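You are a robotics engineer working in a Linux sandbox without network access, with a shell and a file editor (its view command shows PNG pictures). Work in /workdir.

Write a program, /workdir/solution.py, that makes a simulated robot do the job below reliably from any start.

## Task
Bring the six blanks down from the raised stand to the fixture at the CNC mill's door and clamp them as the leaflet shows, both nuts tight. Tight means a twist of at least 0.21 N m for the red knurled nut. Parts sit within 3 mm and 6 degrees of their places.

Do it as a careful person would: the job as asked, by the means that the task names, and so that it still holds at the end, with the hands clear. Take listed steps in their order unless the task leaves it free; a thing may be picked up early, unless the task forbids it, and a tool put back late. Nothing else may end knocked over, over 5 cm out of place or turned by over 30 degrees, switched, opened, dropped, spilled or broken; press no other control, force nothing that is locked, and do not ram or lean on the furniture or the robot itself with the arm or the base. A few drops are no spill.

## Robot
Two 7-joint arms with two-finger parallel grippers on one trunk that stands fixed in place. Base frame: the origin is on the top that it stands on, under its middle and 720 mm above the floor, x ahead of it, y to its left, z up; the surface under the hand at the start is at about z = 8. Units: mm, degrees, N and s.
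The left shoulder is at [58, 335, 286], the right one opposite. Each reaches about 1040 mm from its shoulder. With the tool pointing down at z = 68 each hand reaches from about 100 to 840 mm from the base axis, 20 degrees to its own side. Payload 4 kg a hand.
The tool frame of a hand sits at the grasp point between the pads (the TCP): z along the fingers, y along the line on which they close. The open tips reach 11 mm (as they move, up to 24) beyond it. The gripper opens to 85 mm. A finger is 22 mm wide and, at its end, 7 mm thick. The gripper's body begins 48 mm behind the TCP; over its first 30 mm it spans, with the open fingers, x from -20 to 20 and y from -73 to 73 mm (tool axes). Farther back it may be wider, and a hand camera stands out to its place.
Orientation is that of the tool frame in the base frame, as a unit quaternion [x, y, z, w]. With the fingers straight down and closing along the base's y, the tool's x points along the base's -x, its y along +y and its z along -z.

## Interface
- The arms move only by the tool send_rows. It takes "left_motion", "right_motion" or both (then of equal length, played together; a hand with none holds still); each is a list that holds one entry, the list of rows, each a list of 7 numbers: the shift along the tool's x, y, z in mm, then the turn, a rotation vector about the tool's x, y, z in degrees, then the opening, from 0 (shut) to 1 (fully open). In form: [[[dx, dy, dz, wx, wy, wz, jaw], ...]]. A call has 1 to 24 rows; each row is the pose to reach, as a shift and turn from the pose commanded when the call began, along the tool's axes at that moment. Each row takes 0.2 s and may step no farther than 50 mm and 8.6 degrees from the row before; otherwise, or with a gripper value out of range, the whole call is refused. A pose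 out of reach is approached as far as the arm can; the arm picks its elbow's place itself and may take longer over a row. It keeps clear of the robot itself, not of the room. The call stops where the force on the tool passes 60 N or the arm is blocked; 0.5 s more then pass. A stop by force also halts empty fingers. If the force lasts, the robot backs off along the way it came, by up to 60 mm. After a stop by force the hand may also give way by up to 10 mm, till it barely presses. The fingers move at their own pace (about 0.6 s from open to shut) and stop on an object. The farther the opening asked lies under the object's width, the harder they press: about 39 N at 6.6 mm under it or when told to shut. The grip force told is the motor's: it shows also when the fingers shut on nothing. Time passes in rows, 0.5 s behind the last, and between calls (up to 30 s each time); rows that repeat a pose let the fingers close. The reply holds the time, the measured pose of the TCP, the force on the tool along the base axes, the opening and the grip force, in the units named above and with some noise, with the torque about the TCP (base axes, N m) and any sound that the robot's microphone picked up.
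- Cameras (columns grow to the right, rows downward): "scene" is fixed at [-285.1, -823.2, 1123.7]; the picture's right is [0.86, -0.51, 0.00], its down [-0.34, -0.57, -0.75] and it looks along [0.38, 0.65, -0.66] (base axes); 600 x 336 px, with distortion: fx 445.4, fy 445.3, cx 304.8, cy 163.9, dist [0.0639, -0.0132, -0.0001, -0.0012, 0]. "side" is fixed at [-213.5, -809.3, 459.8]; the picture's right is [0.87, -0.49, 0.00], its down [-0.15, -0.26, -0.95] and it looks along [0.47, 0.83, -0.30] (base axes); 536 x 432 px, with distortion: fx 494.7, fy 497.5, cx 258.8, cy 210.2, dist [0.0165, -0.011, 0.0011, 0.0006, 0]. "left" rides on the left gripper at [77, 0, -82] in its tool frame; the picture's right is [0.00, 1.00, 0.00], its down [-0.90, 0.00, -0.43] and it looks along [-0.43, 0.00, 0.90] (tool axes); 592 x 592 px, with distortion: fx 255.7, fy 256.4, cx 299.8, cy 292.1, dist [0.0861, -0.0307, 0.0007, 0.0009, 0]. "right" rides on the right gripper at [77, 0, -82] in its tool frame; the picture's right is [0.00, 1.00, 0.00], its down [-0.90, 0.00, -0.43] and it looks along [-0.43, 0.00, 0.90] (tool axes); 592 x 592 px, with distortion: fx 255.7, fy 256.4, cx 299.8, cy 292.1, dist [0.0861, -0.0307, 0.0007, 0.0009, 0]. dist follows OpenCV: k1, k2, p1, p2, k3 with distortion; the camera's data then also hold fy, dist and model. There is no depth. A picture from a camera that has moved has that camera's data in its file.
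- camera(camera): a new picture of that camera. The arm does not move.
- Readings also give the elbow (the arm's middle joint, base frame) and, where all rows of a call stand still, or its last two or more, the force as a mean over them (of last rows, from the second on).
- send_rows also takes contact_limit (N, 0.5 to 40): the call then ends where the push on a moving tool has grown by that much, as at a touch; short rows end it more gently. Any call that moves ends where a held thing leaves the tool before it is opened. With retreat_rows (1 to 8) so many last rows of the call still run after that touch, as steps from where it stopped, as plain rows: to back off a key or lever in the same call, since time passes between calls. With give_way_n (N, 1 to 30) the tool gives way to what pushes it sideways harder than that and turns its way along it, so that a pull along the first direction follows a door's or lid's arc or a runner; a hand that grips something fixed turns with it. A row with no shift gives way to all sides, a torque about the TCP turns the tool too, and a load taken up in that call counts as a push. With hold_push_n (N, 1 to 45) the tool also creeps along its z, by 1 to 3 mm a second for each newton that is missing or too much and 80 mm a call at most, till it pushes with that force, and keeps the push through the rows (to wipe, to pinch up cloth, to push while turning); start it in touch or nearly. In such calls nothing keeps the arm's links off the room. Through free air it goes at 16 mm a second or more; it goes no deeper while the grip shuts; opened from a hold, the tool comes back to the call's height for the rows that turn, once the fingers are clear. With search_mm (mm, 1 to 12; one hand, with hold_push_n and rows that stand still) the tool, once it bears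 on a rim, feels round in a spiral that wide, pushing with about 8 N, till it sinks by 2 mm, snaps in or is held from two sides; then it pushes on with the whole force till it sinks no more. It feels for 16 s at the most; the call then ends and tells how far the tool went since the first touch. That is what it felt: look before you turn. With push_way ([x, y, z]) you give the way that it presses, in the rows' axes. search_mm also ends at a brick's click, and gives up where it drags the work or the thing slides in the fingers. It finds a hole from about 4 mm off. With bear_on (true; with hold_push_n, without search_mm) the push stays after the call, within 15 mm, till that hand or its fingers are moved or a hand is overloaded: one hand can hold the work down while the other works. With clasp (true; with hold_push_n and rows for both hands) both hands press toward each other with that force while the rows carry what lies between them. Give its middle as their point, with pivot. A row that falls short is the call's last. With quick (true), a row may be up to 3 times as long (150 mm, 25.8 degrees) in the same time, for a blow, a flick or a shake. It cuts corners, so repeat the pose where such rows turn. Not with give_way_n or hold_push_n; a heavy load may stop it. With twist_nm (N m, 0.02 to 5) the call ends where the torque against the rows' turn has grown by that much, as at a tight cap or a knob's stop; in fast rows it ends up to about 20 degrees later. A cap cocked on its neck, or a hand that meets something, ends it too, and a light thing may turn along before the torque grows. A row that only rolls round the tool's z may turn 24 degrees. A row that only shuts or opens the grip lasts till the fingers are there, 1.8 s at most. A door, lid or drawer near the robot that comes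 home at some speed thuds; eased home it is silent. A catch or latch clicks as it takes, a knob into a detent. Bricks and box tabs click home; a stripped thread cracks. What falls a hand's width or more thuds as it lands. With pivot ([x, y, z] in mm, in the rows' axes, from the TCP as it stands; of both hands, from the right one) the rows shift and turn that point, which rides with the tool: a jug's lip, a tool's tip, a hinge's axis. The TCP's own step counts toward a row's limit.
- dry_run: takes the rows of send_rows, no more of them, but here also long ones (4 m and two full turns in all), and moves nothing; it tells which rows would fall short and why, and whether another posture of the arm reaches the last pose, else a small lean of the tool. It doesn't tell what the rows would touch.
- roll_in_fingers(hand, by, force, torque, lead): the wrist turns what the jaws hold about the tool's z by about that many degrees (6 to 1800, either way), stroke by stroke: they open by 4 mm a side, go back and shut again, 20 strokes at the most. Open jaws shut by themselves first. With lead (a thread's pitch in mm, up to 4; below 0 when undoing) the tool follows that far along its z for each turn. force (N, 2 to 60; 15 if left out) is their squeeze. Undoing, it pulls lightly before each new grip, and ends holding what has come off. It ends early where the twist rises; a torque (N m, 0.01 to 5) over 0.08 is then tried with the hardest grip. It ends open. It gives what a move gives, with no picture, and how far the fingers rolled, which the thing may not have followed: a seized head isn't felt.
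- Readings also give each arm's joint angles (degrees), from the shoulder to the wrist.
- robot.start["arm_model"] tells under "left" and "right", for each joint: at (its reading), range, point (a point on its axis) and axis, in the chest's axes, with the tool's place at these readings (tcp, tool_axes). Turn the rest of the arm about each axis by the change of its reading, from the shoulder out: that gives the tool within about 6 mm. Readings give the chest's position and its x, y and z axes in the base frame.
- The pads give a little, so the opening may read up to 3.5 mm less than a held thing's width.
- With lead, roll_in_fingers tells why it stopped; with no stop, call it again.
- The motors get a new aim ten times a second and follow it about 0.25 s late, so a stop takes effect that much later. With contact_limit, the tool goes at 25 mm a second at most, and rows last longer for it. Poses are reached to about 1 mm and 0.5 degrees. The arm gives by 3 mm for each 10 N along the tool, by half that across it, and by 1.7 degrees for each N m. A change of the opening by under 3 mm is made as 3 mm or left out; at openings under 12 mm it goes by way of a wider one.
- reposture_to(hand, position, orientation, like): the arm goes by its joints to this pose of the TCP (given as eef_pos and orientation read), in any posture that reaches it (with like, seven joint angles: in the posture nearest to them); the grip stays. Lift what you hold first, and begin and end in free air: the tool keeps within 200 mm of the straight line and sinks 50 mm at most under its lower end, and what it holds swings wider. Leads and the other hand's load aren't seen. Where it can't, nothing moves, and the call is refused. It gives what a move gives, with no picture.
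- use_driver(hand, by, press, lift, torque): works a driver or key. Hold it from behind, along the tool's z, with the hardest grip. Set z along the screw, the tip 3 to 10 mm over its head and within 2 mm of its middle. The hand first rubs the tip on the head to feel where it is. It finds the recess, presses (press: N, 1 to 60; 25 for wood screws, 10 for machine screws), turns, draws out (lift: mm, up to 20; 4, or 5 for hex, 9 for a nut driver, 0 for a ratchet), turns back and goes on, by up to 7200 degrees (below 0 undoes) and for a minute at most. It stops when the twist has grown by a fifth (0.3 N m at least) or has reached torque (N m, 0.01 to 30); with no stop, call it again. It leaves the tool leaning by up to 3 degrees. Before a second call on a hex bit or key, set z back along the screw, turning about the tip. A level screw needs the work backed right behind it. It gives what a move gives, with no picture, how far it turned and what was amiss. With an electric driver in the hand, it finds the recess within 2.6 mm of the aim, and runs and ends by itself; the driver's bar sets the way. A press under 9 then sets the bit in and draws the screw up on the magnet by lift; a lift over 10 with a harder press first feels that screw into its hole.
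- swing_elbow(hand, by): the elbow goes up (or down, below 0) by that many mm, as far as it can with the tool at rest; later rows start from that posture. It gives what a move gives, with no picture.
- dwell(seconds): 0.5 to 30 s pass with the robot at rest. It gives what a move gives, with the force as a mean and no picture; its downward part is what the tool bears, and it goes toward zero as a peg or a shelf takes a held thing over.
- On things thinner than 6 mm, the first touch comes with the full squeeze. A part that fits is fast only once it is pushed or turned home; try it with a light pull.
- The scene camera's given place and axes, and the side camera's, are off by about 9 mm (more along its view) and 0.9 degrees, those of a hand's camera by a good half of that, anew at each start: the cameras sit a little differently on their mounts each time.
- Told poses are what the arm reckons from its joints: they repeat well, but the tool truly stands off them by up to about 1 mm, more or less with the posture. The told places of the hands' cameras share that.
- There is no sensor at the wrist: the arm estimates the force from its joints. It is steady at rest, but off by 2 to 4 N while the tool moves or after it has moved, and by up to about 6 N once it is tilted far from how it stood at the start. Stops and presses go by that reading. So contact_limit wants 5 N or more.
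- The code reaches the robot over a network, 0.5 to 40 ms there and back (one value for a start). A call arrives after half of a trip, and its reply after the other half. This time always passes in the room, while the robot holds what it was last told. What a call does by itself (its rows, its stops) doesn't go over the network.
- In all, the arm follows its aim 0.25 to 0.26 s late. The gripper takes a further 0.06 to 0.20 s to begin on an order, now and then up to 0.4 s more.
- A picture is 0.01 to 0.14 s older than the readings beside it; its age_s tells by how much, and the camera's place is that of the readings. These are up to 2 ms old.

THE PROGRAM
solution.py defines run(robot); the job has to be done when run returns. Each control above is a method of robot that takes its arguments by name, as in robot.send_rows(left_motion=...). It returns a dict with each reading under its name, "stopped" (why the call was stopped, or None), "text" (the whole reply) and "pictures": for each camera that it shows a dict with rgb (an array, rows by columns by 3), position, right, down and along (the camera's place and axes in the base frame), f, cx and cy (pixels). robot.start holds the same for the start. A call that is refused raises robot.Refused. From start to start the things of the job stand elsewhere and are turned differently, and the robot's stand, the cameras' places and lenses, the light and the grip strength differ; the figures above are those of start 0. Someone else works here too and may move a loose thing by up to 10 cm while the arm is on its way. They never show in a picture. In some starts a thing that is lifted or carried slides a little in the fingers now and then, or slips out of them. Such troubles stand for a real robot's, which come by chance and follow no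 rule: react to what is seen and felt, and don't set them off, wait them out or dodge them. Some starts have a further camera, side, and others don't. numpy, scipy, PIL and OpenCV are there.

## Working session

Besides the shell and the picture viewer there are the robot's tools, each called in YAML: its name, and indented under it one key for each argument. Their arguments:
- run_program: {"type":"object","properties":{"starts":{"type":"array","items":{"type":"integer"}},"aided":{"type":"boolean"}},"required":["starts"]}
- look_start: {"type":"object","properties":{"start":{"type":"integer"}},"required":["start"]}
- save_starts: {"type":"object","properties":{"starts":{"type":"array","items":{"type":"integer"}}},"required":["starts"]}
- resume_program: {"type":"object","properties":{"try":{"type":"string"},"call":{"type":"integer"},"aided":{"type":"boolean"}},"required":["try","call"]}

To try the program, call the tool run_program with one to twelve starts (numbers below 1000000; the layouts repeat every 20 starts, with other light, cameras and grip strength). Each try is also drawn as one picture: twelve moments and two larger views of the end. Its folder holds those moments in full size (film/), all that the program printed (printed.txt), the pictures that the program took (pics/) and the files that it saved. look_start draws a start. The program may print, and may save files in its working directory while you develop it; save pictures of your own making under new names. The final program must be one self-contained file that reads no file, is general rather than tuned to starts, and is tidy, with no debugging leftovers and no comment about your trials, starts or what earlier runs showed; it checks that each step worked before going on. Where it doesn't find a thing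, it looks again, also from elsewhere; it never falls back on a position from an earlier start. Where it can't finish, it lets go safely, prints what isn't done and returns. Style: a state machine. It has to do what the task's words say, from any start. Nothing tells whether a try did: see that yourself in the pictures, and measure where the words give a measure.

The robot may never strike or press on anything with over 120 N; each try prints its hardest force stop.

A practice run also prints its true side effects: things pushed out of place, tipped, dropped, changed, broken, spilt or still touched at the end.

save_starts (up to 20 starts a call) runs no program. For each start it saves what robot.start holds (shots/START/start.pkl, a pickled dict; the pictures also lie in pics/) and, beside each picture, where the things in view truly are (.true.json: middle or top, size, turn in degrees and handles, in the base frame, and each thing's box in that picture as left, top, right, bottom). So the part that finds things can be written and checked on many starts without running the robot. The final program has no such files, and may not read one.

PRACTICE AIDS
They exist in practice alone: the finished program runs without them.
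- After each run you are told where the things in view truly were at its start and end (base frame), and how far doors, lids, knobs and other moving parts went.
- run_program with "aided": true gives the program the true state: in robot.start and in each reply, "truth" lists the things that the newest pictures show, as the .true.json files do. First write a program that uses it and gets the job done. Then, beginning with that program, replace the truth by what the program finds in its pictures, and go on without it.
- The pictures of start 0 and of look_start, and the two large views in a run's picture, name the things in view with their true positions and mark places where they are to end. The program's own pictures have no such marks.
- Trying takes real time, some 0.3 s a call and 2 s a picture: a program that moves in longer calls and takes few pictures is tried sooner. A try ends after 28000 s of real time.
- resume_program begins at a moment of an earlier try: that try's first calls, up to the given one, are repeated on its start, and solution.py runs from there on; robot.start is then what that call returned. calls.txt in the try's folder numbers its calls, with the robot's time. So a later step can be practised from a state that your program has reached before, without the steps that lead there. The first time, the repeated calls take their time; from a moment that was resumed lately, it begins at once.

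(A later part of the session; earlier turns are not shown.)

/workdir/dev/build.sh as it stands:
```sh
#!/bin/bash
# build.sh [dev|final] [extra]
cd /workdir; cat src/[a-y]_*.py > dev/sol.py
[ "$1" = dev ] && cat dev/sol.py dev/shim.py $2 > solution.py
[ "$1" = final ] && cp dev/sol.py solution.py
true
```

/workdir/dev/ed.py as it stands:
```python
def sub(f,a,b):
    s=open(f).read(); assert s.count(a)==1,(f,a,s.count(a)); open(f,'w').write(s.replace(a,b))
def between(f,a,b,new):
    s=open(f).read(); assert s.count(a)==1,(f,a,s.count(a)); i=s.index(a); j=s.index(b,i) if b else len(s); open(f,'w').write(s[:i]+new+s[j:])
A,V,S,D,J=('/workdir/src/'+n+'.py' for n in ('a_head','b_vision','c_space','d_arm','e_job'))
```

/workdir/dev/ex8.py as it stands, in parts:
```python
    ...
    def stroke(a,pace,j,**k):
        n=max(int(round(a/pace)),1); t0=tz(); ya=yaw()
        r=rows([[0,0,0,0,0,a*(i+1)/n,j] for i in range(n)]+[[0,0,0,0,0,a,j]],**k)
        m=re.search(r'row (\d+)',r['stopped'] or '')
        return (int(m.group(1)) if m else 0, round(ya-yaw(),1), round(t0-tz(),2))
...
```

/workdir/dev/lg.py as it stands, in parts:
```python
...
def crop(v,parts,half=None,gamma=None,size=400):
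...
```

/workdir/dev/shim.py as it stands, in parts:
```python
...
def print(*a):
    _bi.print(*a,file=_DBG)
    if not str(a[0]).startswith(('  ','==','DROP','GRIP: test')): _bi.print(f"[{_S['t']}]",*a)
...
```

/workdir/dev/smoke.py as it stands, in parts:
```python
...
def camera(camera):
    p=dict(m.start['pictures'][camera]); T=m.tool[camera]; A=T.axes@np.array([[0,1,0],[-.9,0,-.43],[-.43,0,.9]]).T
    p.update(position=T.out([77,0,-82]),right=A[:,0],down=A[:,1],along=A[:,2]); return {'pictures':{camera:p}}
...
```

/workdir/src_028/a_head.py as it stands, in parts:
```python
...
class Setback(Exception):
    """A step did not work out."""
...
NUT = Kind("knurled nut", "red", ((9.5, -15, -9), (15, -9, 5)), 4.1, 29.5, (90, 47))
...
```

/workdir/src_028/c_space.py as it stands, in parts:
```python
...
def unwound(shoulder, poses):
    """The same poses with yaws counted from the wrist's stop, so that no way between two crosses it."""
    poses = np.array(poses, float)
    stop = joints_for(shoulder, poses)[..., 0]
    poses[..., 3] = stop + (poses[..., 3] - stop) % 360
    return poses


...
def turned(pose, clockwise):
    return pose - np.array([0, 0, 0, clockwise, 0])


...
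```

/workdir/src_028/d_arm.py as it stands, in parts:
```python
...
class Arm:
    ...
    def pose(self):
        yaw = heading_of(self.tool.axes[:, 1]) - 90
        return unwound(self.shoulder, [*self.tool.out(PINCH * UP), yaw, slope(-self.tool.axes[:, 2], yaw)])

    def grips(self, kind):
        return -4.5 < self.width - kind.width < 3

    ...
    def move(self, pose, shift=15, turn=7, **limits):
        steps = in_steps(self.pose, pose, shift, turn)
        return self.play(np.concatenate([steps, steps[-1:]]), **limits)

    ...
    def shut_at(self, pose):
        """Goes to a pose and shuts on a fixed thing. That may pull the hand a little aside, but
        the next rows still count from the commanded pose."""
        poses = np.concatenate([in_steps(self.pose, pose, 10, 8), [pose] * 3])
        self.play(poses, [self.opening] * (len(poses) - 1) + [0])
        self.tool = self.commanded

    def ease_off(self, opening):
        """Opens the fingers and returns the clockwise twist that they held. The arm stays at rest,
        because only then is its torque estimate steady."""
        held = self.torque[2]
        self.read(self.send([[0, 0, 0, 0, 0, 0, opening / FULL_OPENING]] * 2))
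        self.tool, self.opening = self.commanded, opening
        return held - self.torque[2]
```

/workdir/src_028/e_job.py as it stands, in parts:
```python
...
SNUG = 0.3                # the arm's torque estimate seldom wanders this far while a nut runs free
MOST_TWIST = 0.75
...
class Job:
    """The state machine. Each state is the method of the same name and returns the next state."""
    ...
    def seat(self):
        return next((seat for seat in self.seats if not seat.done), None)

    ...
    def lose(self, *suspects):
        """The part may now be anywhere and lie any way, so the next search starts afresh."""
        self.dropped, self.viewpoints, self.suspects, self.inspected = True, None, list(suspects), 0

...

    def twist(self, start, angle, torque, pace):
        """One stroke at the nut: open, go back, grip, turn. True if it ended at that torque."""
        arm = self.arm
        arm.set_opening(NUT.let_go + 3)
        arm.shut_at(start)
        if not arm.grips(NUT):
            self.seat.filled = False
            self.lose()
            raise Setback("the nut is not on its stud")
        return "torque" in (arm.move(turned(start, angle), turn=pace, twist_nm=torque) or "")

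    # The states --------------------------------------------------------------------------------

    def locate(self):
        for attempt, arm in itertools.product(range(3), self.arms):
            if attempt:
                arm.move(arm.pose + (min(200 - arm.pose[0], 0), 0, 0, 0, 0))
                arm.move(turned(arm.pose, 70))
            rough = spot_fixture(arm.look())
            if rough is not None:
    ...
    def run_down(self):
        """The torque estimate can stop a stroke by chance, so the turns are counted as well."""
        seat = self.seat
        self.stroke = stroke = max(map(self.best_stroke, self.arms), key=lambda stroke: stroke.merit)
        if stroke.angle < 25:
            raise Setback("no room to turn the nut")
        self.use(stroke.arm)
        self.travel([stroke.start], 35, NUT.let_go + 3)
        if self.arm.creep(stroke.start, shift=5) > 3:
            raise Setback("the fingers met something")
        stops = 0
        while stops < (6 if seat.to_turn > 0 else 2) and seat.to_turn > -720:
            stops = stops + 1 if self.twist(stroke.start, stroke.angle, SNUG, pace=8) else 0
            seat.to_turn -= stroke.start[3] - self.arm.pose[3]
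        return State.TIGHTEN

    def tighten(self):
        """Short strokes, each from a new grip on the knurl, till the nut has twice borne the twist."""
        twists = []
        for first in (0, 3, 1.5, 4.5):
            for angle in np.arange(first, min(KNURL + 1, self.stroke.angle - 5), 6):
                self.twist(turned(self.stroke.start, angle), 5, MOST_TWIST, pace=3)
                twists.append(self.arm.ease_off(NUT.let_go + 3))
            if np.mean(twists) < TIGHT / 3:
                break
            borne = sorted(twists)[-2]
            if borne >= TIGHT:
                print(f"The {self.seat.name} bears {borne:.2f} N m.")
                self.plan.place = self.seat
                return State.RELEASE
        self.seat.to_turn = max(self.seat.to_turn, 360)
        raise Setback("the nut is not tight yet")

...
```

```bash
cd /workdir && cat > dev/e33.py <<'EOF'
from ed import *
between(J,'    def twist(self, start','    # The states ---','''    def twist(self, start, angle, torque, pace):
        """One stroke at the nut: go back, grip, turn, open. Returns whether it ended at that torque,
        and the twist that the nut bore at its end."""
        arm = self.arm
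        arm.shut_at(start)
        if not arm.grips(NUT):
            self.seat.filled = False
            self.lose()
            raise Setback("the nut is not on its stud")
        stopped = arm.move(turned(start, angle), turn=pace, twist_nm=torque)
        return "torque" in (stopped or ""), arm.ease_off(NUT.let_go + 3)

''')
sub(J,'''            stops = stops + 1 if self.twist(stroke.start, stroke.angle, SNUG, pace=8) else 0
''','''            stopped, _ = self.twist(stroke.start, stroke.angle, SNUG, pace=8)
            stops = stops + 1 if stopped else 0
''')
sub(J,'''                self.twist(turned(self.stroke.start, angle), 5, MOST_TWIST, pace=3)
                twists.append(self.arm.ease_off(NUT.let_go + 3))
''','''                twists.append(self.twist(turned(self.stroke.start, angle), 5, MOST_TWIST, pace=3)[1])
''')
EOF
cd dev && python e33.py && cd .. && cat > dev/x_curve.py <<'EOF'

def _run(robot):
    j=Job(robot); j.arm=a=j.arms[1]
    for s in j.seats[:9]: s.done=s.filled=True
    out=open('exp.txt','w',buffering=1)
    def nut():
        r=robot.camera(camera='right'); return [(t['centre'][2],t['yaw']) for t in r['truth'] if 'nut' in t['name'] and abs(t['centre'][1]-184)<9]
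    st=np.array([213.1,184.1,128,a.pose[3]+150,0.]); st=unwound(a.shoulder,np.array([213.1,184.1,128,-30,0.]))
    a.move(turned(a.pose,-3)); a.move(st); a.move(st)
    _bi.print('start',nut(),file=out)
    for k in range(2): _bi.print('run',j.twist(st,150,.4,8),nut(),file=out)
    _bi.print('run',j.twist(st,40,.4,8),nut(),file=out)
    for k in range(8): _bi.print('10',j.twist(turned(st,10*k),10,.75,3),nut(),file=out)
    for k in range(50):
        o=j.twist(turned(st,(6*k)%42),5,.75,3); _bi.print((6*k)%42,o[0],round(o[1],2),nut(),file=out)
EOF
bash dev/build.sh dev dev/x_curve.py
```

```text
(no output)
```

resume_program:
  try: "026_start111"
  call: 394
  aided: true

```text
start 111: the program ran to its end; ended at 1119 s after 248 calls; force stops 0; side effects: none; picture: runs/029_start111/film.png
truly, at the start (base frame, mm): steel flange blank middle [204.0, 593.0, 111.0], turned -90.0 degrees; steel flange blank middle [204.0, 457.0, 111.0], turned -90.0 degrees; steel flange blank middle [276.0, 525.0, 111.0], turned -90.0 degrees; brass flange blank middle [204.0, 525.0, 111.0], turned -90.0 degrees; brass flange blank middle [276.0, 593.0, 111.0], turned -90.0 degrees; brass flange blank middle [276.0, 457.0, 111.0], turned -90.0 degrees; bell clamp middle [184.0, 32.0, 20.0], turned -137.0 degrees; bell clamp middle [156.0, -83.0, 20.0], turned 177.0 degrees; red knurled nut middle [25.0, 163.0, 10.0], turned 94.0 degrees; red knurled nut middle [214.0, -115.0, 10.0], turned -5.0 degrees; bench mill door middle [408.0, 548.0, 229.0], slid to 305.0 (shut 0.0, open 305.0)
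truly, at the end (base frame, mm): steel flange blank middle [195.0, 347.0, 78.0], turned -145.0 degrees; steel flange blank middle [195.0, 285.0, 78.0], turned -84.0 degrees; steel flange blank middle [249.0, 316.0, 78.0], turned -135.0 degrees; brass flange blank middle [195.0, 215.0, 78.0], turned -155.0 degrees; brass flange blank middle [195.0, 153.0, 78.0], turned -20.0 degrees; brass flange blank middle [249.0, 184.0, 78.0], turned -145.0 degrees; bell clamp middle [212.0, 317.0, 93.0], turned -126.0 degrees; bell clamp middle [212.0, 184.0, 93.0], turned 177.0 degrees; red knurled nut middle [213.0, 316.0, 123.0], turned 46.0 degrees; red knurled nut middle [213.0, 184.0, 123.0], turned -61.0 degrees; bench mill door middle [408.0, 548.0, 229.0], slid to 305.0 (shut 0.0, open 305.0)
truly, parts that move: bench mill door slides from 0 (shut) to 305 (open) mm: 305 at the start, 305 to 305 on the way, 305 at the end
```

```bash
cd /workdir; sed 's/np.float64//g' runs/029_start111/exp.txt | paste - - -
```

```text
start [(124.0, 49.0)]	run (False, 0.04000000000000001) [(124.0, -102.0)]	run (False, -0.03) [(123.0, 108.0)]
run (False, 0.09999999999999999) [(123.0, 67.0)]	10 (False, -0.009999999999999995) [(123.0, 58.0)]	10 (False, -0.010000000000000002) [(123.0, 47.0)]
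10 (False, 0.02) [(123.0, 37.0)]	10 (False, -0.02) [(123.0, 28.0)]	10 (False, 0.0) [(123.0, 18.0)]
10 (False, -0.019999999999999997) [(123.0, 7.0)]	10 (False, 0.05) [(123.0, -2.0)]	10 (False, 0.08) [(123.0, -12.0)]
0 False 0.13 [(123.0, -17.0)]	6 False 0.13 [(123.0, -22.0)]	12 False -0.01 [(123.0, -27.0)]
18 False 0.33 [(123.0, -32.0)]	24 False 0.36 [(123.0, -36.0)]	30 False 0.42 [(123.0, -40.0)]
36 False 0.27 [(123.0, -44.0)]	0 False 0.51 [(123.0, -47.0)]	6 False 0.36 [(123.0, -51.0)]
12 False 0.18 [(123.0, -52.0)]	18 False 0.25 [(123.0, -52.0)]	24 False 0.16 [(123.0, -53.0)]
30 False 0.12 [(123.0, -53.0)]	36 False 0.52 [(123.0, -53.0)]	0 False 0.02 [(123.0, -53.0)]
6 False 0.41 [(123.0, -53.0)]	12 False 0.6 [(123.0, -56.0)]	18 False 0.39 [(123.0, -57.0)]
24 False 0.38 [(123.0, -57.0)]	30 False 0.16 [(123.0, -57.0)]	36 False 0.21 [(123.0, -57.0)]
0 False 0.25 [(123.0, -57.0)]	6 False 0.26 [(123.0, -57.0)]	12 False 0.26 [(123.0, -58.0)]
18 False 0.49 [(123.0, -58.0)]	24 False 0.23 [(123.0, -58.0)]	30 False 0.18 [(123.0, -58.0)]
36 False 0.14 [(123.0, -58.0)]	0 False 0.11 [(123.0, -58.0)]	6 False 0.1 [(123.0, -58.0)]
12 False 0.34 [(123.0, -58.0)]	18 False 0.13 [(123.0, -59.0)]	24 False 0.35 [(123.0, -59.0)]
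30 False 0.19 [(123.0, -59.0)]	36 False 0.11 [(123.0, -59.0)]	0 False 0.21 [(123.0, -59.0)]
6 False 0.11 [(123.0, -59.0)]	12 False 0.4 [(123.0, -59.0)]	18 False 0.34 [(123.0, -60.0)]
24 False 0.35 [(123.0, -60.0)]	30 False 0.26 [(123.0, -60.0)]	36 False -0.05 [(123.0, -60.0)]
0 False 0.19 [(123.0, -60.0)]	6 False 0.06 [(123.0, -60.0)]	12 False 0.31 [(123.0, -60.0)]
18 False 0.47 [(123.0, -61.0)]	24 False 0.07 [(123.0, -61.0)]	30 False 0.23 [(123.0, -61.0)]
36 False 0.08 [(123.0, -61.0)]	0 False 0.13 [(123.0, -61.0)]	
```

```bash
cd /workdir && bash dev/build.sh final && awk 'length>108' solution.py; cd dev && python smoke.py 13 | tail -3; cd ..; diff <(cat src_028/*.py) solution.py; sed -n '/def run_down/,/def release/p' solution.py
```

```text
The knurled nut over the steel blanks bears 0.30 N m.
The knurled nut over the brass blanks bears 0.30 N m.
The fixture is loaded and both nuts are tight.
1433c1433,1434
<         """One stroke at the nut: open, go back, grip, turn. True if it ended at that torque."""
---
>         """One stroke at the nut: go back, grip, turn, open. Returns whether it ended at that torque,
>         and the twist that the nut bore at its end."""
1435d1435
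<         arm.set_opening(NUT.let_go + 3)
1441c1441,1442
<         return "torque" in (arm.move(turned(start, angle), turn=pace, twist_nm=torque) or "")
---
>         stopped = arm.move(turned(start, angle), turn=pace, twist_nm=torque)
>         return "torque" in (stopped or ""), arm.ease_off(NUT.let_go + 3)
1606c1607,1608
<             stops = stops + 1 if self.twist(stroke.start, stroke.angle, SNUG, pace=8) else 0
---
>             stopped, _ = self.twist(stroke.start, stroke.angle, SNUG, pace=8)
>             stops = stops + 1 if stopped else 0
1615,1616c1617
<                 self.twist(turned(self.stroke.start, angle), 5, MOST_TWIST, pace=3)
<                 twists.append(self.arm.ease_off(NUT.let_go + 3))
---
>                 twists.append(self.twist(turned(self.stroke.start, angle), 5, MOST_TWIST, pace=3)[1])
    def run_down(self):
        """The torque estimate can stop a stroke by chance, so the turns are counted as well."""
        seat = self.seat
        self.stroke = stroke = max(map(self.best_stroke, self.arms), key=lambda stroke: stroke.merit)
        if stroke.angle < 25:
            raise Setback("no room to turn the nut")
        self.use(stroke.arm)
        self.travel([stroke.start], 35, NUT.let_go + 3)
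        if self.arm.creep(stroke.start, shift=5) > 3:
            raise Setback("the fingers met something")
        stops = 0
        while stops < (6 if seat.to_turn > 0 else 2) and seat.to_turn > -720:
            stopped, _ = self.twist(stroke.start, stroke.angle, SNUG, pace=8)
            stops = stops + 1 if stopped else 0
            seat.to_turn -= stroke.start[3] - self.arm.pose[3]
        return State.TIGHTEN

    def tighten(self):
        """Short strokes, each from a new grip on the knurl, till the nut has twice borne the twist."""
        twists = []
        for first in (0, 3, 1.5, 4.5):
            for angle in np.arange(first, min(KNURL + 1, self.stroke.angle - 5), 6):
                twists.append(self.twist(turned(self.stroke.start, angle), 5, MOST_TWIST, pace=3)[1])
            if np.mean(twists) < TIGHT / 3:
                break
            borne = sorted(twists)[-2]
            if borne >= TIGHT:
                print(f"The {self.seat.name} bears {borne:.2f} N m.")
                self.plan.place = self.seat
                return State.RELEASE
        self.seat.to_turn = max(self.seat.to_turn, 360)
        raise Setback("the nut is not tight yet")

    def release(self):
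```

```bash
cd /workdir && grep "twist_nm" runs/029_start111/debug.txt | sed 's/ Tz.*//' | awk 'NR<6||NR%8==0'; cat runs/02*/printed.txt | grep -c '\] !'
```

```text
  840.2 r [ 212.5  184.2  127.6 -179.9   -0.5] w29.3 g44.4 F[-0.2  3.   0.1]
  851.0 r [ 212.4  184.3  127.7 -179.8   -0.3] w29.3 g43.6 F[-2.  -0.6  0. ]
  859.6 r [212.8 183.9 128.8 -70.    0.1] w29.3 g43.3 F[-3.4 -1.8  3.9]
  864.8 r [212.9 184.2 128.3 -39.6   0.1] w29.7 g44.4 F[-0.1 -0.1  1.8]
  869.3 r [212.9 184.1 128.3 -49.9   0.1] w29.7 g43.6 F[-0.3 -0.2  0.9]
  882.9 r [213.  184.1 128.4 -79.6   0.2] w29.7 g43.6 F[ 1.4  0.1 -0.2]
  918.2 r [212.8 183.9 128.  -58.2   0.1] w29.7 g44.1 F[-0.9  0.2  3.1]
  953.6 r [212.6 184.3 128.4 -64.7   0.2] w29.3 g43.6 F[-0.6  1.8  1.3]
  987.9 r [212.7 184.5 127.9 -70.3   0.2] w29.3 g43.3 F[ 1.1 -0.4  0.9]
  1024.9 r [212.6 184.4 128.5 -34.7   0.5] w29.7 g44.3 F[-2.9  3.8  0.4]
  1059.5 r [212.9 183.9 128.3 -40.9   0.2] w29.3 g43.2 F[-0.4 -0.2 -0.9]
  1094.7 r [212.8 184.2 128.  -46.1   0.3] w28.8 g43.8 F[ 0.4 -0.5  3.3]
0
```

run_program:
  starts: [73,74,75,76,77,78,79,80,81,82]

```text
start 73: the program ran to its end; ended at 1036 s after 501 calls; force stops 0; side effects: none; picture: runs/030_start73/film.png
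truly, at the start (base frame, mm): steel flange blank middle [204.0, 693.0, 111.0], turned -90.0 degrees; steel flange blank middle [204.0, 557.0, 111.0], turned -90.0 degrees; steel flange blank middle [276.0, 625.0, 111.0], turned -90.0 degrees; brass flange blank middle [204.0, 625.0, 111.0], turned -90.0 degrees; brass flange blank middle [276.0, 693.0, 111.0], turned -90.0 degrees; brass flange blank middle [276.0, 557.0, 111.0], turned -90.0 degrees; bell clamp middle [331.0, 143.0, 20.0], turned -180.0 degrees; bell clamp middle [163.0, 17.0, 20.0], turned 105.0 degrees; red knurled nut middle [216.0, 162.0, 10.0], turned 6.0 degrees; red knurled nut middle [71.0, 192.0, 10.0], turned -172.0 degrees; bench mill door middle [409.0, 648.0, 229.0], slid to 305.0 (shut 0.0, open 305.0); leaflet middle [520.0, -178.0, 133.0], turned -101.0 degrees
truly, at the end (base frame, mm): steel flange blank middle [195.0, 447.0, 78.0], turned -96.0 degrees; steel flange blank middle [249.0, 416.0, 78.0], turned -115.0 degrees; steel flange blank middle [195.0, 384.0, 78.0], turned -156.0 degrees; brass flange blank middle [249.0, 284.0, 78.0], turned -100.0 degrees; brass flange blank middle [195.0, 253.0, 78.0], turned 10.0 degrees; brass flange blank middle [195.0, 315.0, 78.0], turned 40.0 degrees; bell clamp middle [214.0, 284.0, 93.0], turned -123.0 degrees; bell clamp middle [213.0, 417.0, 93.0], turned -179.0 degrees; red knurled nut middle [213.0, 416.0, 123.0], turned -44.0 degrees; red knurled nut middle [213.0, 284.0, 123.0], turned 144.0 degrees; leaflet middle [520.0, -178.0, 133.0], turned -101.0 degrees
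truly, parts that move: bench mill door slides from 0 (shut) to 305 (open) mm: 305 at the start, 305 to 305 on the way, 305 at the end
The knurled nut over the steel blanks bears 0.40 N m.
The knurled nut over the brass blanks bears 0.23 N m.
The fixture is loaded and both nuts are tight.

start 74: the program ran to its end; ended at 983 s after 483 calls; force stops 0; side effects: none; picture: runs/030_start74/film.png
truly, at the start (base frame, mm): steel flange blank middle [204.0, 693.0, 111.0], turned -90.0 degrees; steel flange blank middle [204.0, 557.0, 111.0], turned -90.0 degrees; steel flange blank middle [276.0, 625.0, 111.0], turned -90.0 degrees; brass flange blank middle [204.0, 625.0, 111.0], turned -90.0 degrees; brass flange blank middle [276.0, 693.0, 111.0], turned -90.0 degrees; brass flange blank middle [276.0, 557.0, 111.0], turned -90.0 degrees; bell clamp middle [253.0, 166.0, 20.0], turned -11.0 degrees; bell clamp middle [319.0, 53.0, 20.0], turned 92.0 degrees; red knurled nut middle [171.0, 195.0, 10.0], turned 173.0 degrees; red knurled nut middle [340.0, 194.0, 10.0], turned 36.0 degrees; bench mill door middle [409.0, 648.0, 229.0], slid to 305.0 (shut 0.0, open 305.0)
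truly, at the end (base frame, mm): steel flange blank middle [195.0, 448.0, 78.0], turned -95.0 degrees; steel flange blank middle [249.0, 416.0, 78.0], turned -115.0 degrees; steel flange blank middle [195.0, 384.0, 78.0], turned -155.0 degrees; brass flange blank middle [249.0, 284.0, 78.0], turned -100.0 degrees; brass flange blank middle [195.0, 253.0, 78.0], turned 10.0 degrees; brass flange blank middle [195.0, 316.0, 78.0], turned -60.0 degrees; bell clamp middle [213.0, 415.0, 93.0], turned 42.0 degrees; bell clamp middle [213.0, 285.0, 93.0], turned 159.0 degrees; red knurled nut middle [213.0, 416.0, 123.0], turned 142.0 degrees; red knurled nut middle [213.0, 284.0, 123.0], turned -57.0 degrees; leaflet middle [532.0, -182.0, 133.0], turned -103.0 degrees
truly, parts that move: bench mill door slides from 0 (shut) to 305 (open) mm: 305 at the start, 305 to 305 on the way, 305 at the end
APPROACH: the bell clamp is not as it was last seen
The knurled nut over the steel blanks bears 0.25 N m.
The knurled nut over the brass blanks bears 0.22 N m.
The fixture is loaded and both nuts are tight.

start 75: the program ran to its end; ended at 1031 s after 519 calls; force stops 0; side effects: none; picture: runs/030_start75/film.png
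truly, at the start (base frame, mm): steel flange blank middle [204.0, 693.0, 111.0], turned -90.0 degrees; steel flange blank middle [204.0, 557.0, 111.0], turned -90.0 degrees; steel flange blank middle [276.0, 625.0, 111.0], turned -90.0 degrees; brass flange blank middle [204.0, 625.0, 111.0], turned -90.0 degrees; brass flange blank middle [276.0, 693.0, 111.0], turned -90.0 degrees; brass flange blank middle [276.0, 557.0, 111.0], turned -90.0 degrees; bell clamp middle [379.0, 188.0, 20.0], turned -120.0 degrees; bell clamp middle [147.0, 129.0, 20.0], turned 68.0 degrees; red knurled nut middle [135.0, 193.0, 10.0], turned 112.0 degrees; red knurled nut middle [131.0, 21.0, 10.0], turned -20.0 degrees; leaflet middle [507.0, -161.0, 133.0], turned -89.0 degrees; bench mill door middle [408.0, 648.0, 229.0], slid to 305.0 (shut 0.0, open 305.0)
truly, at the end (base frame, mm): steel flange blank middle [195.0, 447.0, 78.0], turned -95.0 degrees; steel flange blank middle [249.0, 416.0, 78.0], turned -115.0 degrees; steel flange blank middle [195.0, 385.0, 78.0], turned -155.0 degrees; brass flange blank middle [249.0, 284.0, 78.0], turned -100.0 degrees; brass flange blank middle [195.0, 253.0, 78.0], turned 14.0 degrees; brass flange blank middle [195.0, 316.0, 78.0], turned -55.0 degrees; bell clamp middle [212.0, 284.0, 93.0], turned -9.0 degrees; bell clamp middle [213.0, 417.0, 93.0], turned 124.0 degrees; red knurled nut middle [213.0, 284.0, 123.0], turned 73.0 degrees; red knurled nut middle [213.0, 416.0, 123.0], turned -74.0 degrees; leaflet middle [507.0, -161.0, 133.0], turned -89.0 degrees
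truly, parts that move: bench mill door slides from 0 (shut) to 305 (open) mm: 305 at the start, 305 to 305 on the way, 305 at the end
The knurled nut over the steel blanks bears 0.39 N m.
The knurled nut over the brass blanks bears 0.36 N m.
The fixture is loaded and both nuts are tight.

start 76: the program ran to its end; ended at 1004 s after 495 calls; force stops 0; side effects: none; picture: runs/030_start76/film.png
truly, at the start (base frame, mm): steel flange blank middle [204.0, 693.0, 111.0], turned -90.0 degrees; steel flange blank middle [204.0, 557.0, 111.0], turned -90.0 degrees; steel flange blank middle [276.0, 625.0, 111.0], turned -90.0 degrees; brass flange blank middle [204.0, 625.0, 111.0], turned -90.0 degrees; brass flange blank middle [276.0, 693.0, 111.0], turned -90.0 degrees; brass flange blank middle [276.0, 557.0, 111.0], turned -90.0 degrees; bell clamp middle [242.0, 162.0, 20.0], turned -55.0 degrees; bell clamp middle [317.0, 83.0, 20.0], turned -135.0 degrees; red knurled nut middle [167.0, 166.0, 10.0], turned -153.0 degrees; red knurled nut middle [232.0, -26.0, 10.0], turned 71.0 degrees; bench mill door middle [409.0, 648.0, 229.0], slid to 305.0 (shut 0.0, open 305.0); leaflet middle [509.0, -185.0, 133.0], turned -103.0 degrees
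truly, at the end (base frame, mm): steel flange blank middle [195.0, 447.0, 78.0], turned -95.0 degrees; steel flange blank middle [249.0, 416.0, 78.0], turned -115.0 degrees; steel flange blank middle [195.0, 384.0, 78.0], turned -155.0 degrees; brass flange blank middle [249.0, 284.0, 78.0], turned -100.0 degrees; brass flange blank middle [195.0, 252.0, 78.0], turned 10.0 degrees; brass flange blank middle [195.0, 316.0, 78.0], turned 40.0 degrees; bell clamp middle [213.0, 417.0, 93.0], turned 5.0 degrees; bell clamp middle [213.0, 284.0, 93.0], turned -105.0 degrees; red knurled nut middle [213.0, 284.0, 123.0], turned 169.0 degrees; red knurled nut middle [213.0, 416.0, 123.0], turned 29.0 degrees; leaflet middle [509.0, -185.0, 133.0], turned -103.0 degrees
truly, parts that move: bench mill door slides from 0 (shut) to 305 (open) mm: 305 at the start, 305 to 305 on the way, 305 at the end
The knurled nut over the steel blanks bears 0.38 N m.
The knurled nut over the brass blanks bears 0.26 N m.
The fixture is loaded and both nuts are tight.

start 77: the program ran to its end; ended at 1004 s after 496 calls; force stops 0; side effects: none; picture: runs/030_start77/film.png
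truly, at the start (base frame, mm): steel flange blank middle [204.0, 693.0, 111.0], turned -90.0 degrees; steel flange blank middle [204.0, 557.0, 111.0], turned -90.0 degrees; steel flange blank middle [276.0, 625.0, 111.0], turned -90.0 degrees; brass flange blank middle [204.0, 625.0, 111.0], turned -90.0 degrees; brass flange blank middle [276.0, 693.0, 111.0], turned -90.0 degrees; brass flange blank middle [276.0, 557.0, 111.0], turned -90.0 degrees; bell clamp middle [287.0, 167.0, 20.0], turned 126.0 degrees; bell clamp middle [255.0, 39.0, 20.0], turned -137.0 degrees; red knurled nut middle [3.0, 124.0, 10.0], turned 98.0 degrees; red knurled nut middle [221.0, 194.0, 10.0], turned -111.0 degrees; bench mill door middle [409.0, 648.0, 229.0], slid to 305.0 (shut 0.0, open 305.0); leaflet middle [498.0, -169.0, 133.0], turned -97.0 degrees
truly, at the end (base frame, mm): steel flange blank middle [195.0, 447.0, 78.0], turned -95.0 degrees; steel flange blank middle [249.0, 416.0, 78.0], turned -115.0 degrees; steel flange blank middle [195.0, 385.0, 78.0], turned -155.0 degrees; brass flange blank middle [249.0, 284.0, 78.0], turned -99.0 degrees; brass flange blank middle [195.0, 253.0, 78.0], turned 15.0 degrees; brass flange blank middle [195.0, 316.0, 78.0], turned 45.0 degrees; bell clamp middle [212.0, 416.0, 93.0], turned -170.0 degrees; bell clamp middle [213.0, 285.0, 93.0], turned -89.0 degrees; red knurled nut middle [213.0, 416.0, 123.0], turned 23.0 degrees; red knurled nut middle [213.0, 284.0, 123.0], turned -127.0 degrees; leaflet middle [498.0, -169.0, 133.0], turned -97.0 degrees
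truly, parts that move: bench mill door slides from 0 (shut) to 305 (open) mm: 305 at the start, 305 to 305 on the way, 305 at the end
The knurled nut over the steel blanks bears 0.25 N m.
The knurled nut over the brass blanks bears 0.21 N m.
The fixture is loaded and both nuts are tight.

start 78: the program ran to its end; ended at 996 s after 504 calls; force stops 0; side effects: none; picture: runs/030_start78/film.png
truly, at the start (base frame, mm): steel flange blank middle [204.0, 693.0, 111.0], turned -90.0 degrees; steel flange blank middle [204.0, 557.0, 111.0], turned -90.0 degrees; steel flange blank middle [276.0, 625.0, 111.0], turned -90.0 degrees; brass flange blank middle [204.0, 625.0, 111.0], turned -90.0 degrees; brass flange blank middle [276.0, 693.0, 111.0], turned -90.0 degrees; brass flange blank middle [276.0, 557.0, 111.0], turned -90.0 degrees; bell clamp middle [308.0, 186.0, 20.0], turned -56.0 degrees; bell clamp middle [343.0, 87.0, 20.0], turned 147.0 degrees; red knurled nut middle [161.0, 176.0, 10.0], turned -49.0 degrees; red knurled nut middle [259.0, 12.0, 10.0], turned -113.0 degrees; bench mill door middle [408.0, 648.0, 229.0], slid to 305.0 (shut 0.0, open 305.0); leaflet middle [465.0, -182.0, 133.0], turned -100.0 degrees
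truly, at the end (base frame, mm): steel flange blank middle [248.0, 416.0, 78.0], turned -145.0 degrees; steel flange blank middle [195.0, 447.0, 78.0], turned -95.0 degrees; steel flange blank middle [194.0, 385.0, 78.0], turned -155.0 degrees; brass flange blank middle [249.0, 285.0, 78.0], turned -100.0 degrees; brass flange blank middle [195.0, 253.0, 78.0], turned 10.0 degrees; brass flange blank middle [195.0, 316.0, 78.0], turned -60.0 degrees; bell clamp middle [212.0, 417.0, 93.0], turned 30.0 degrees; bell clamp middle [213.0, 285.0, 93.0], turned 166.0 degrees; red knurled nut middle [213.0, 284.0, 123.0], turned -84.0 degrees; red knurled nut middle [213.0, 416.0, 123.0], turned 90.0 degrees; leaflet middle [465.0, -182.0, 133.0], turned -100.0 degrees
truly, parts that move: bench mill door slides from 0 (shut) to 305 (open) mm: 305 at the start, 305 to 305 on the way, 305 at the end
START_THREAD: the nut has not caught the thread
The knurled nut over the steel blanks bears 0.29 N m.
The knurled nut over the brass blanks bears 0.22 N m.
The fixture is loaded and both nuts are tight.

start 79: the program ran to its end; ended at 950 s after 461 calls; force stops 0; side effects: none; picture: runs/030_start79/film.png
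truly, at the start (base frame, mm): steel flange blank middle [204.0, 643.0, 111.0], turned -90.0 degrees; steel flange blank middle [204.0, 507.0, 111.0], turned -90.0 degrees; steel flange blank middle [276.0, 575.0, 111.0], turned -90.0 degrees; brass flange blank middle [204.0, 575.0, 111.0], turned -90.0 degrees; brass flange blank middle [276.0, 643.0, 111.0], turned -90.0 degrees; brass flange blank middle [276.0, 507.0, 111.0], turned -90.0 degrees; bell clamp middle [297.0, 80.0, 20.0], turned 62.0 degrees; bell clamp middle [235.0, -69.0, 20.0], turned -143.0 degrees; red knurled nut middle [33.0, 148.0, 10.0], turned -24.0 degrees; red knurled nut middle [211.0, 62.0, 10.0], turned 65.0 degrees; bench mill door middle [408.0, 598.0, 229.0], slid to 305.0 (shut 0.0, open 305.0); leaflet middle [463.0, -226.0, 133.0], turned -103.0 degrees
truly, at the end (base frame, mm): steel flange blank middle [195.0, 398.0, 78.0], turned -120.0 degrees; steel flange blank middle [248.0, 366.0, 78.0], turned -105.0 degrees; steel flange blank middle [195.0, 335.0, 78.0], turned -154.0 degrees; brass flange blank middle [249.0, 235.0, 78.0], turned -100.0 degrees; brass flange blank middle [195.0, 203.0, 78.0], turned 4.0 degrees; brass flange blank middle [195.0, 265.0, 78.0], turned -88.0 degrees; bell clamp middle [212.0, 367.0, 93.0], turned 126.0 degrees; bell clamp middle [213.0, 235.0, 93.0], turned -93.0 degrees; red knurled nut middle [213.0, 366.0, 123.0], turned -66.0 degrees; red knurled nut middle [213.0, 234.0, 123.0], turned 31.0 degrees; leaflet middle [463.0, -226.0, 133.0], turned -103.0 degrees
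truly, parts that move: bench mill door slides from 0 (shut) to 305 (open) mm: 305 at the start, 305 to 305 on the way, 305 at the end
GRIP: the knurled nut slipped
The knurled nut over the steel blanks bears 0.26 N m.
The knurled nut over the brass blanks bears 0.25 N m.
The fixture is loaded and both nuts are tight.

start 80: the program ran to its end; ended at 1369 s after 667 calls; force stops 0; side effects: none; picture: runs/030_start80/film.png
truly, at the start (base frame, mm): steel flange blank middle [204.0, 593.0, 111.0], turned -90.0 degrees; steel flange blank middle [204.0, 457.0, 111.0], turned -90.0 degrees; steel flange blank middle [276.0, 525.0, 111.0], turned -90.0 degrees; brass flange blank middle [204.0, 525.0, 111.0], turned -90.0 degrees; brass flange blank middle [276.0, 593.0, 111.0], turned -90.0 degrees; brass flange blank middle [276.0, 457.0, 111.0], turned -90.0 degrees; bell clamp middle [152.0, 88.0, 20.0], turned 106.0 degrees; bell clamp middle [287.0, 87.0, 20.0], turned 70.0 degrees; red knurled nut middle [66.0, 89.0, 10.0], turned 26.0 degrees; red knurled nut middle [299.0, -152.0, 10.0], turned 24.0 degrees; bench mill door middle [409.0, 548.0, 229.0], slid to 305.0 (shut 0.0, open 305.0)
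truly, at the end (base frame, mm): steel flange blank middle [195.0, 347.0, 78.0], turned -149.0 degrees; steel flange blank middle [195.0, 285.0, 78.0], turned -75.0 degrees; steel flange blank middle [249.0, 316.0, 78.0], turned -135.0 degrees; brass flange blank middle [195.0, 215.0, 78.0], turned -60.0 degrees; brass flange blank middle [195.0, 152.0, 78.0], turned -19.0 degrees; brass flange blank middle [249.0, 184.0, 78.0], turned -150.0 degrees; bell clamp middle [212.0, 184.0, 93.0], turned 106.0 degrees; bell clamp middle [213.0, 317.0, 93.0], turned 90.0 degrees; red knurled nut middle [213.0, 316.0, 123.0], turned -56.0 degrees; red knurled nut middle [213.0, 184.0, 123.0], turned 20.0 degrees; leaflet middle [474.0, -285.0, 133.0], turned -102.0 degrees
truly, parts that move: bench mill door slides from 0 (shut) to 305 (open) mm: 305 at the start, 305 to 305 on the way, 305 at the end
GRIP: the bell clamp slipped
CARRY: the knurled nut slipped
The knurled nut over the steel blanks bears 0.26 N m.
APPROACH: the knurled nut is not as it was last seen
START_THREAD: the nut has not caught the thread
START_THREAD: the nut has not caught the thread
APPROACH: the knurled nut is not as it was last seen
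CARRY: it found no way there; nothing moved
CARRY: the knurled nut slipped
The knurled nut over the brass blanks bears 0.30 N m.
The fixture is loaded and both nuts are tight.

start 81: the program ran to its end; ended at 997 s after 486 calls; force stops 0; side effects: none; picture: runs/030_start81/film.png
truly, at the start (base frame, mm): steel flange blank middle [204.0, 693.0, 111.0], turned -90.0 degrees; steel flange blank middle [204.0, 557.0, 111.0], turned -90.0 degrees; steel flange blank middle [276.0, 625.0, 111.0], turned -90.0 degrees; brass flange blank middle [204.0, 625.0, 111.0], turned -90.0 degrees; brass flange blank middle [276.0, 693.0, 111.0], turned -90.0 degrees; brass flange blank middle [276.0, 557.0, 111.0], turned -90.0 degrees; bell clamp middle [306.0, 57.0, 20.0], turned -70.0 degrees; bell clamp middle [194.0, 13.0, 20.0], turned -162.0 degrees; red knurled nut middle [179.0, 192.0, 10.0], turned 8.0 degrees; red knurled nut middle [-7.0, 114.0, 10.0], turned 98.0 degrees; bench mill door middle [409.0, 648.0, 229.0], slid to 305.0 (shut 0.0, open 305.0); leaflet middle [478.0, -174.0, 133.0], turned -98.0 degrees
truly, at the end (base frame, mm): steel flange blank middle [195.0, 447.0, 78.0], turned -95.0 degrees; steel flange blank middle [249.0, 416.0, 78.0], turned -115.0 degrees; steel flange blank middle [195.0, 384.0, 78.0], turned -155.0 degrees; brass flange blank middle [249.0, 284.0, 78.0], turned -100.0 degrees; brass flange blank middle [195.0, 253.0, 78.0], turned 11.0 degrees; brass flange blank middle [195.0, 316.0, 78.0], turned 45.0 degrees; bell clamp middle [212.0, 284.0, 93.0], turned -60.0 degrees; bell clamp middle [212.0, 416.0, 93.0], turned -91.0 degrees; red knurled nut middle [213.0, 284.0, 123.0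], turned -36.0 degrees; red knurled nut middle [213.0, 416.0, 123.0], turned -8.0 degrees; leaflet middle [478.0, -174.0, 133.0], turned -98.0 degrees
truly, parts that move: bench mill door slides from 0 (shut) to 305 (open) mm: 305 at the start, 305 to 305 on the way, 305 at the end
The knurled nut over the steel blanks bears 0.27 N m.
The knurled nut over the brass blanks bears 0.37 N m.
The fixture is loaded and both nuts are tight.

start 82: the program ran to its end; ended at 1007 s after 495 calls; force stops 0; side effects: none; picture: runs/030_start82/film.png
truly, at the start (base frame, mm): steel flange blank middle [204.0, 693.0, 111.0], turned -90.0 degrees; steel flange blank middle [204.0, 557.0, 111.0], turned -90.0 degrees; steel flange blank middle [276.0, 625.0, 111.0], turned -90.0 degrees; brass flange blank middle [204.0, 625.0, 111.0], turned -90.0 degrees; brass flange blank middle [276.0, 693.0, 111.0], turned -90.0 degrees; brass flange blank middle [276.0, 557.0, 111.0], turned -90.0 degrees; bell clamp middle [244.0, 106.0, 20.0], turned 168.0 degrees; bell clamp middle [383.0, 120.0, 20.0], turned -70.0 degrees; red knurled nut middle [232.0, 190.0, 10.0], turned 156.0 degrees; red knurled nut middle [137.0, 45.0, 10.0], turned -50.0 degrees; bench mill door middle [409.0, 648.0, 229.0], slid to 305.0 (shut 0.0, open 305.0); leaflet middle [497.0, -180.0, 133.0], turned -100.0 degrees
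truly, at the end (base frame, mm): steel flange blank middle [195.0, 447.0, 78.0], turned -95.0 degrees; steel flange blank middle [249.0, 416.0, 78.0], turned -115.0 degrees; steel flange blank middle [195.0, 384.0, 78.0], turned -155.0 degrees; brass flange blank middle [249.0, 284.0, 78.0], turned -100.0 degrees; brass flange blank middle [195.0, 253.0, 78.0], turned 10.0 degrees; brass flange blank middle [195.0, 315.0, 78.0], turned 40.0 degrees; bell clamp middle [212.0, 416.0, 93.0], turned -122.0 degrees; bell clamp middle [212.0, 284.0, 93.0], turned 42.0 degrees; red knurled nut middle [213.0, 284.0, 123.0], turned 157.0 degrees; red knurled nut middle [213.0, 416.0, 123.0], turned -76.0 degrees; leaflet middle [497.0, -180.0, 133.0], turned -100.0 degrees
truly, parts that move: bench mill door slides from 0 (shut) to 305 (open) mm: 305 at the start, 305 to 305 on the way, 305 at the end
The knurled nut over the steel blanks bears 0.24 N m.
APPROACH: the knurled nut is not as it was last seen
The knurled nut over the brass blanks bears 0.22 N m.
The fixture is loaded and both nuts are tight.
```

```bash
cd /workdir && cp -r src src_030 && python - <<'EOF'
from PIL import Image, ImageDraw
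import glob
def sheet(files,labels,cols,out,s=296,crop=None):
    im=Image.new('RGB',(cols*s,-(-len(files)//cols)*s))
    for i,(f,l) in enumerate(zip(files,labels)):
        p=Image.open(f).convert('RGB')
        if crop: p=p.crop(crop)
        p=p.resize((s,s)); ImageDraw.Draw(p).text((4,4),l,fill=(255,255,0)); im.paste(p,(i%cols*s,i//cols*s))
    im.save(out)
fs=[sorted(glob.glob(f'runs/030_start{n}/pics/*.png'))[-1] for n in range(73,83)]
sheet(fs,[f[9:16] for f in fs],5,'/tmp/ends030.png',300,(100,20,500,420))
fs=sorted(glob.glob('runs/030_start80/pics/*.png'))[-35:]
sheet(fs,[f.split('/')[-1] for f in fs],7,'/tmp/s80.png',225,(130,80,470,420))
EOF
```

```text
(no output)
```

View /tmp/ends030.png

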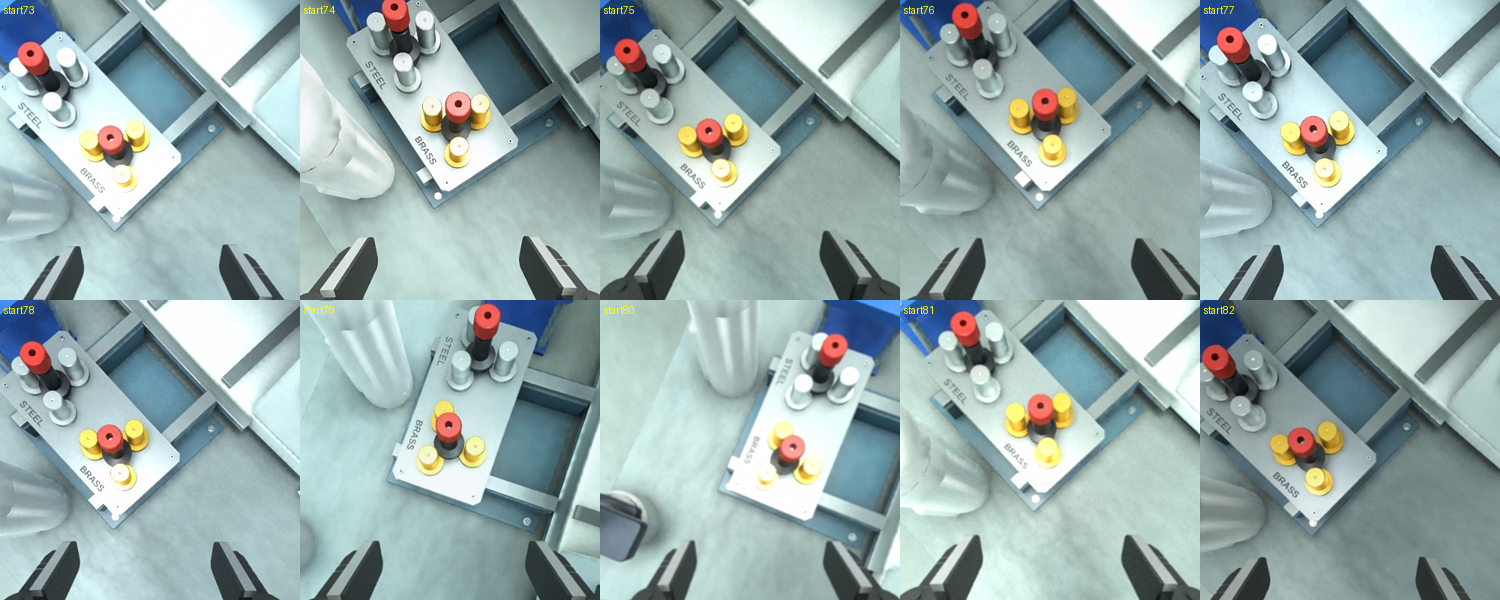

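View /tmp/s80.png

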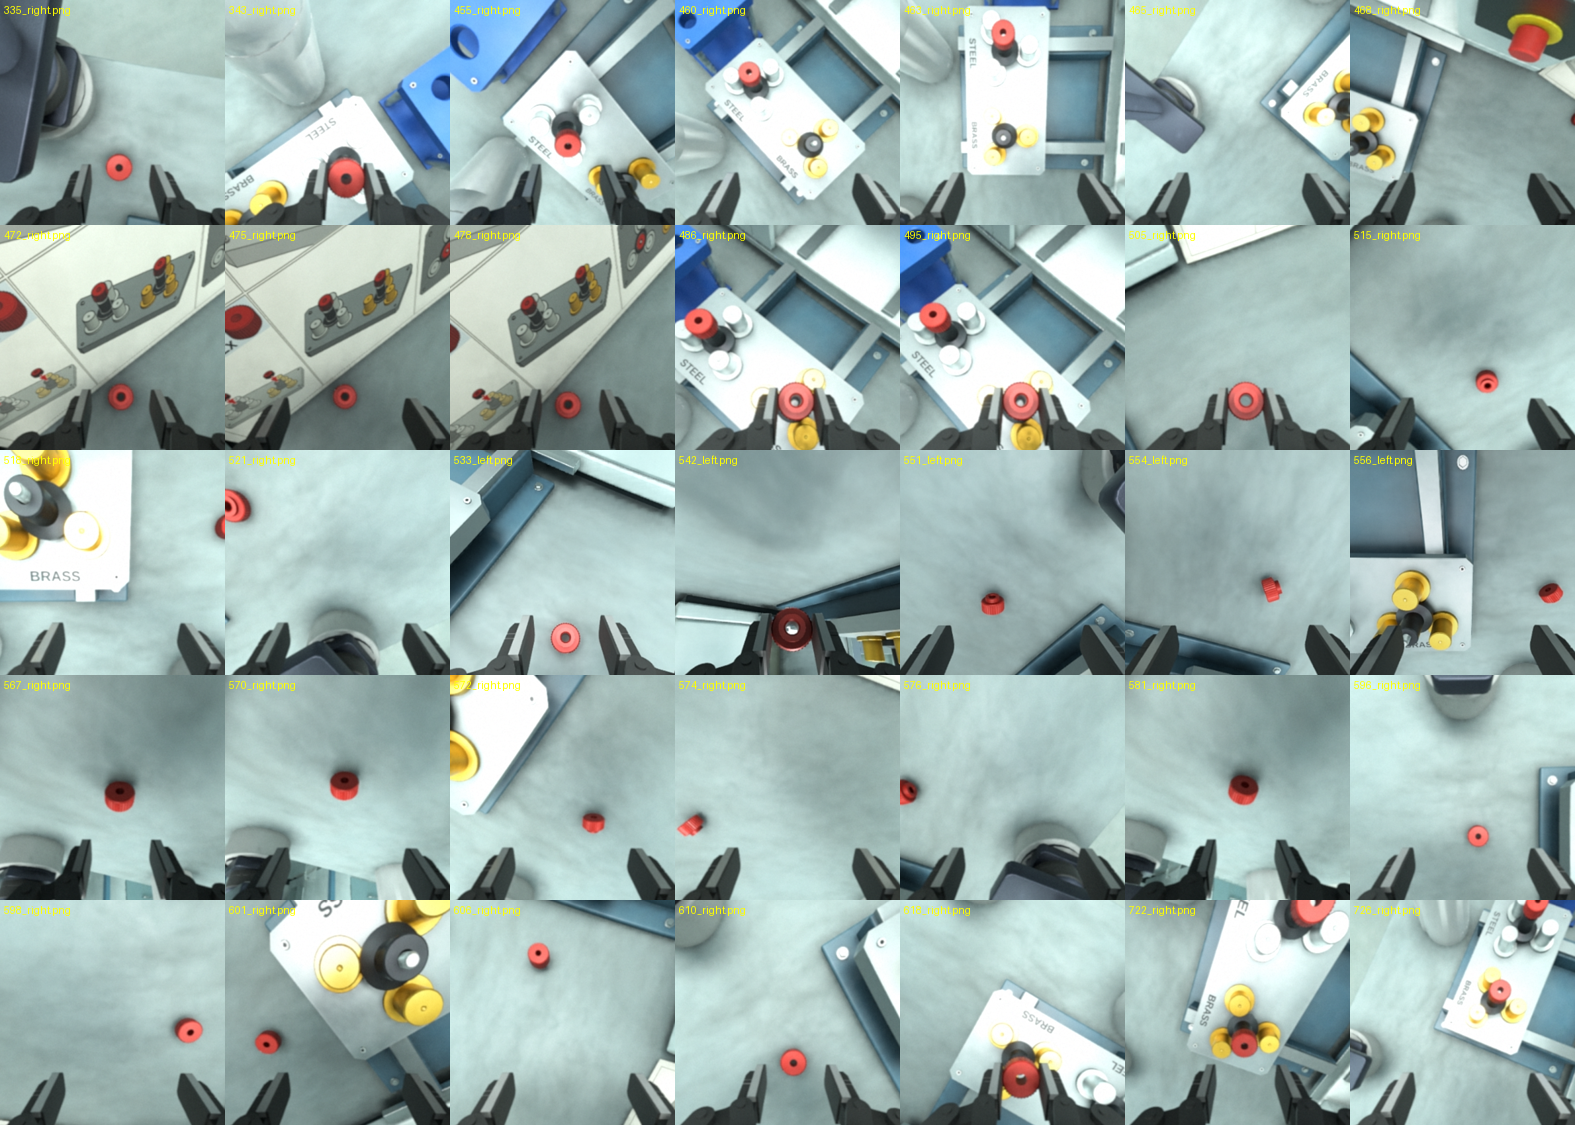

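```bash
cd /workdir && cat > dev/sheet.py <<'EOF'
from PIL import Image, ImageDraw
import glob,sys
def sheet(files,labels,cols,out,s=296,crop=None):
    im=Image.new('RGB',(cols*s,-(-len(files)//cols)*s))
    for i,(f,l) in enumerate(zip(files,labels)):
        p=Image.open(f).convert('RGB')
        if crop: p=p.crop(crop)
        p=p.resize((s,s)); ImageDraw.Draw(p).text((4,4),l,fill=(255,0,255)); im.paste(p,(i%cols*s,i//cols*s))
    im.save(out)
if __name__=='__main__':
    run,a,b=sys.argv[1],int(sys.argv[2]),int(sys.argv[3])
    fs=[f for f in sorted(glob.glob(f'/workdir/runs/{run}/pics/*.png')) if a<=int(f.split('/')[-1].split('_')[0])<=b]
    print(len(fs)); sheet(fs,[f.split('/')[-1] for f in fs],6,'/tmp/sheet.png',260)
EOF
ls runs/030_start80/pics/*.png | sed 's/.*\///; s/.png//' | tr '\n' ' '; python dev/sheet.py 030_start80 235 336
```

```text
000_left 000_right 000_scene 000_side 001_left 007_left 010_left 012_left 015_left 017_left 024_right 027_right 029_right 032_right 042_right 051_right 059_right 063_right 067_right 074_left 082_left 091_left 095_left 099_left 107_left 115_left 120_left 123_left 135_left 144_left 149_left 165_right 174_right 182_right 185_right 191_right 199_right 207_right 211_right 217_right 220_right 228_right 232_right 235_right 239_right 243_right 252_right 260_right 264_right 268_right 275_right 283_right 287_right 294_right 305_right 307_right 312_right 316_right 318_right 320_right 323_right 325_right 328_right 335_right 343_right 455_right 460_right 463_right 465_right 468_right 472_right 475_right 478_right 486_right 495_right 505_right 515_right 518_right 521_right 533_left 542_left 551_left 554_left 556_left 567_right 570_right 572_right 574_right 576_right 581_right 596_right 598_right 601_right 606_right 610_right 618_right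 722_right 726_right 21
```

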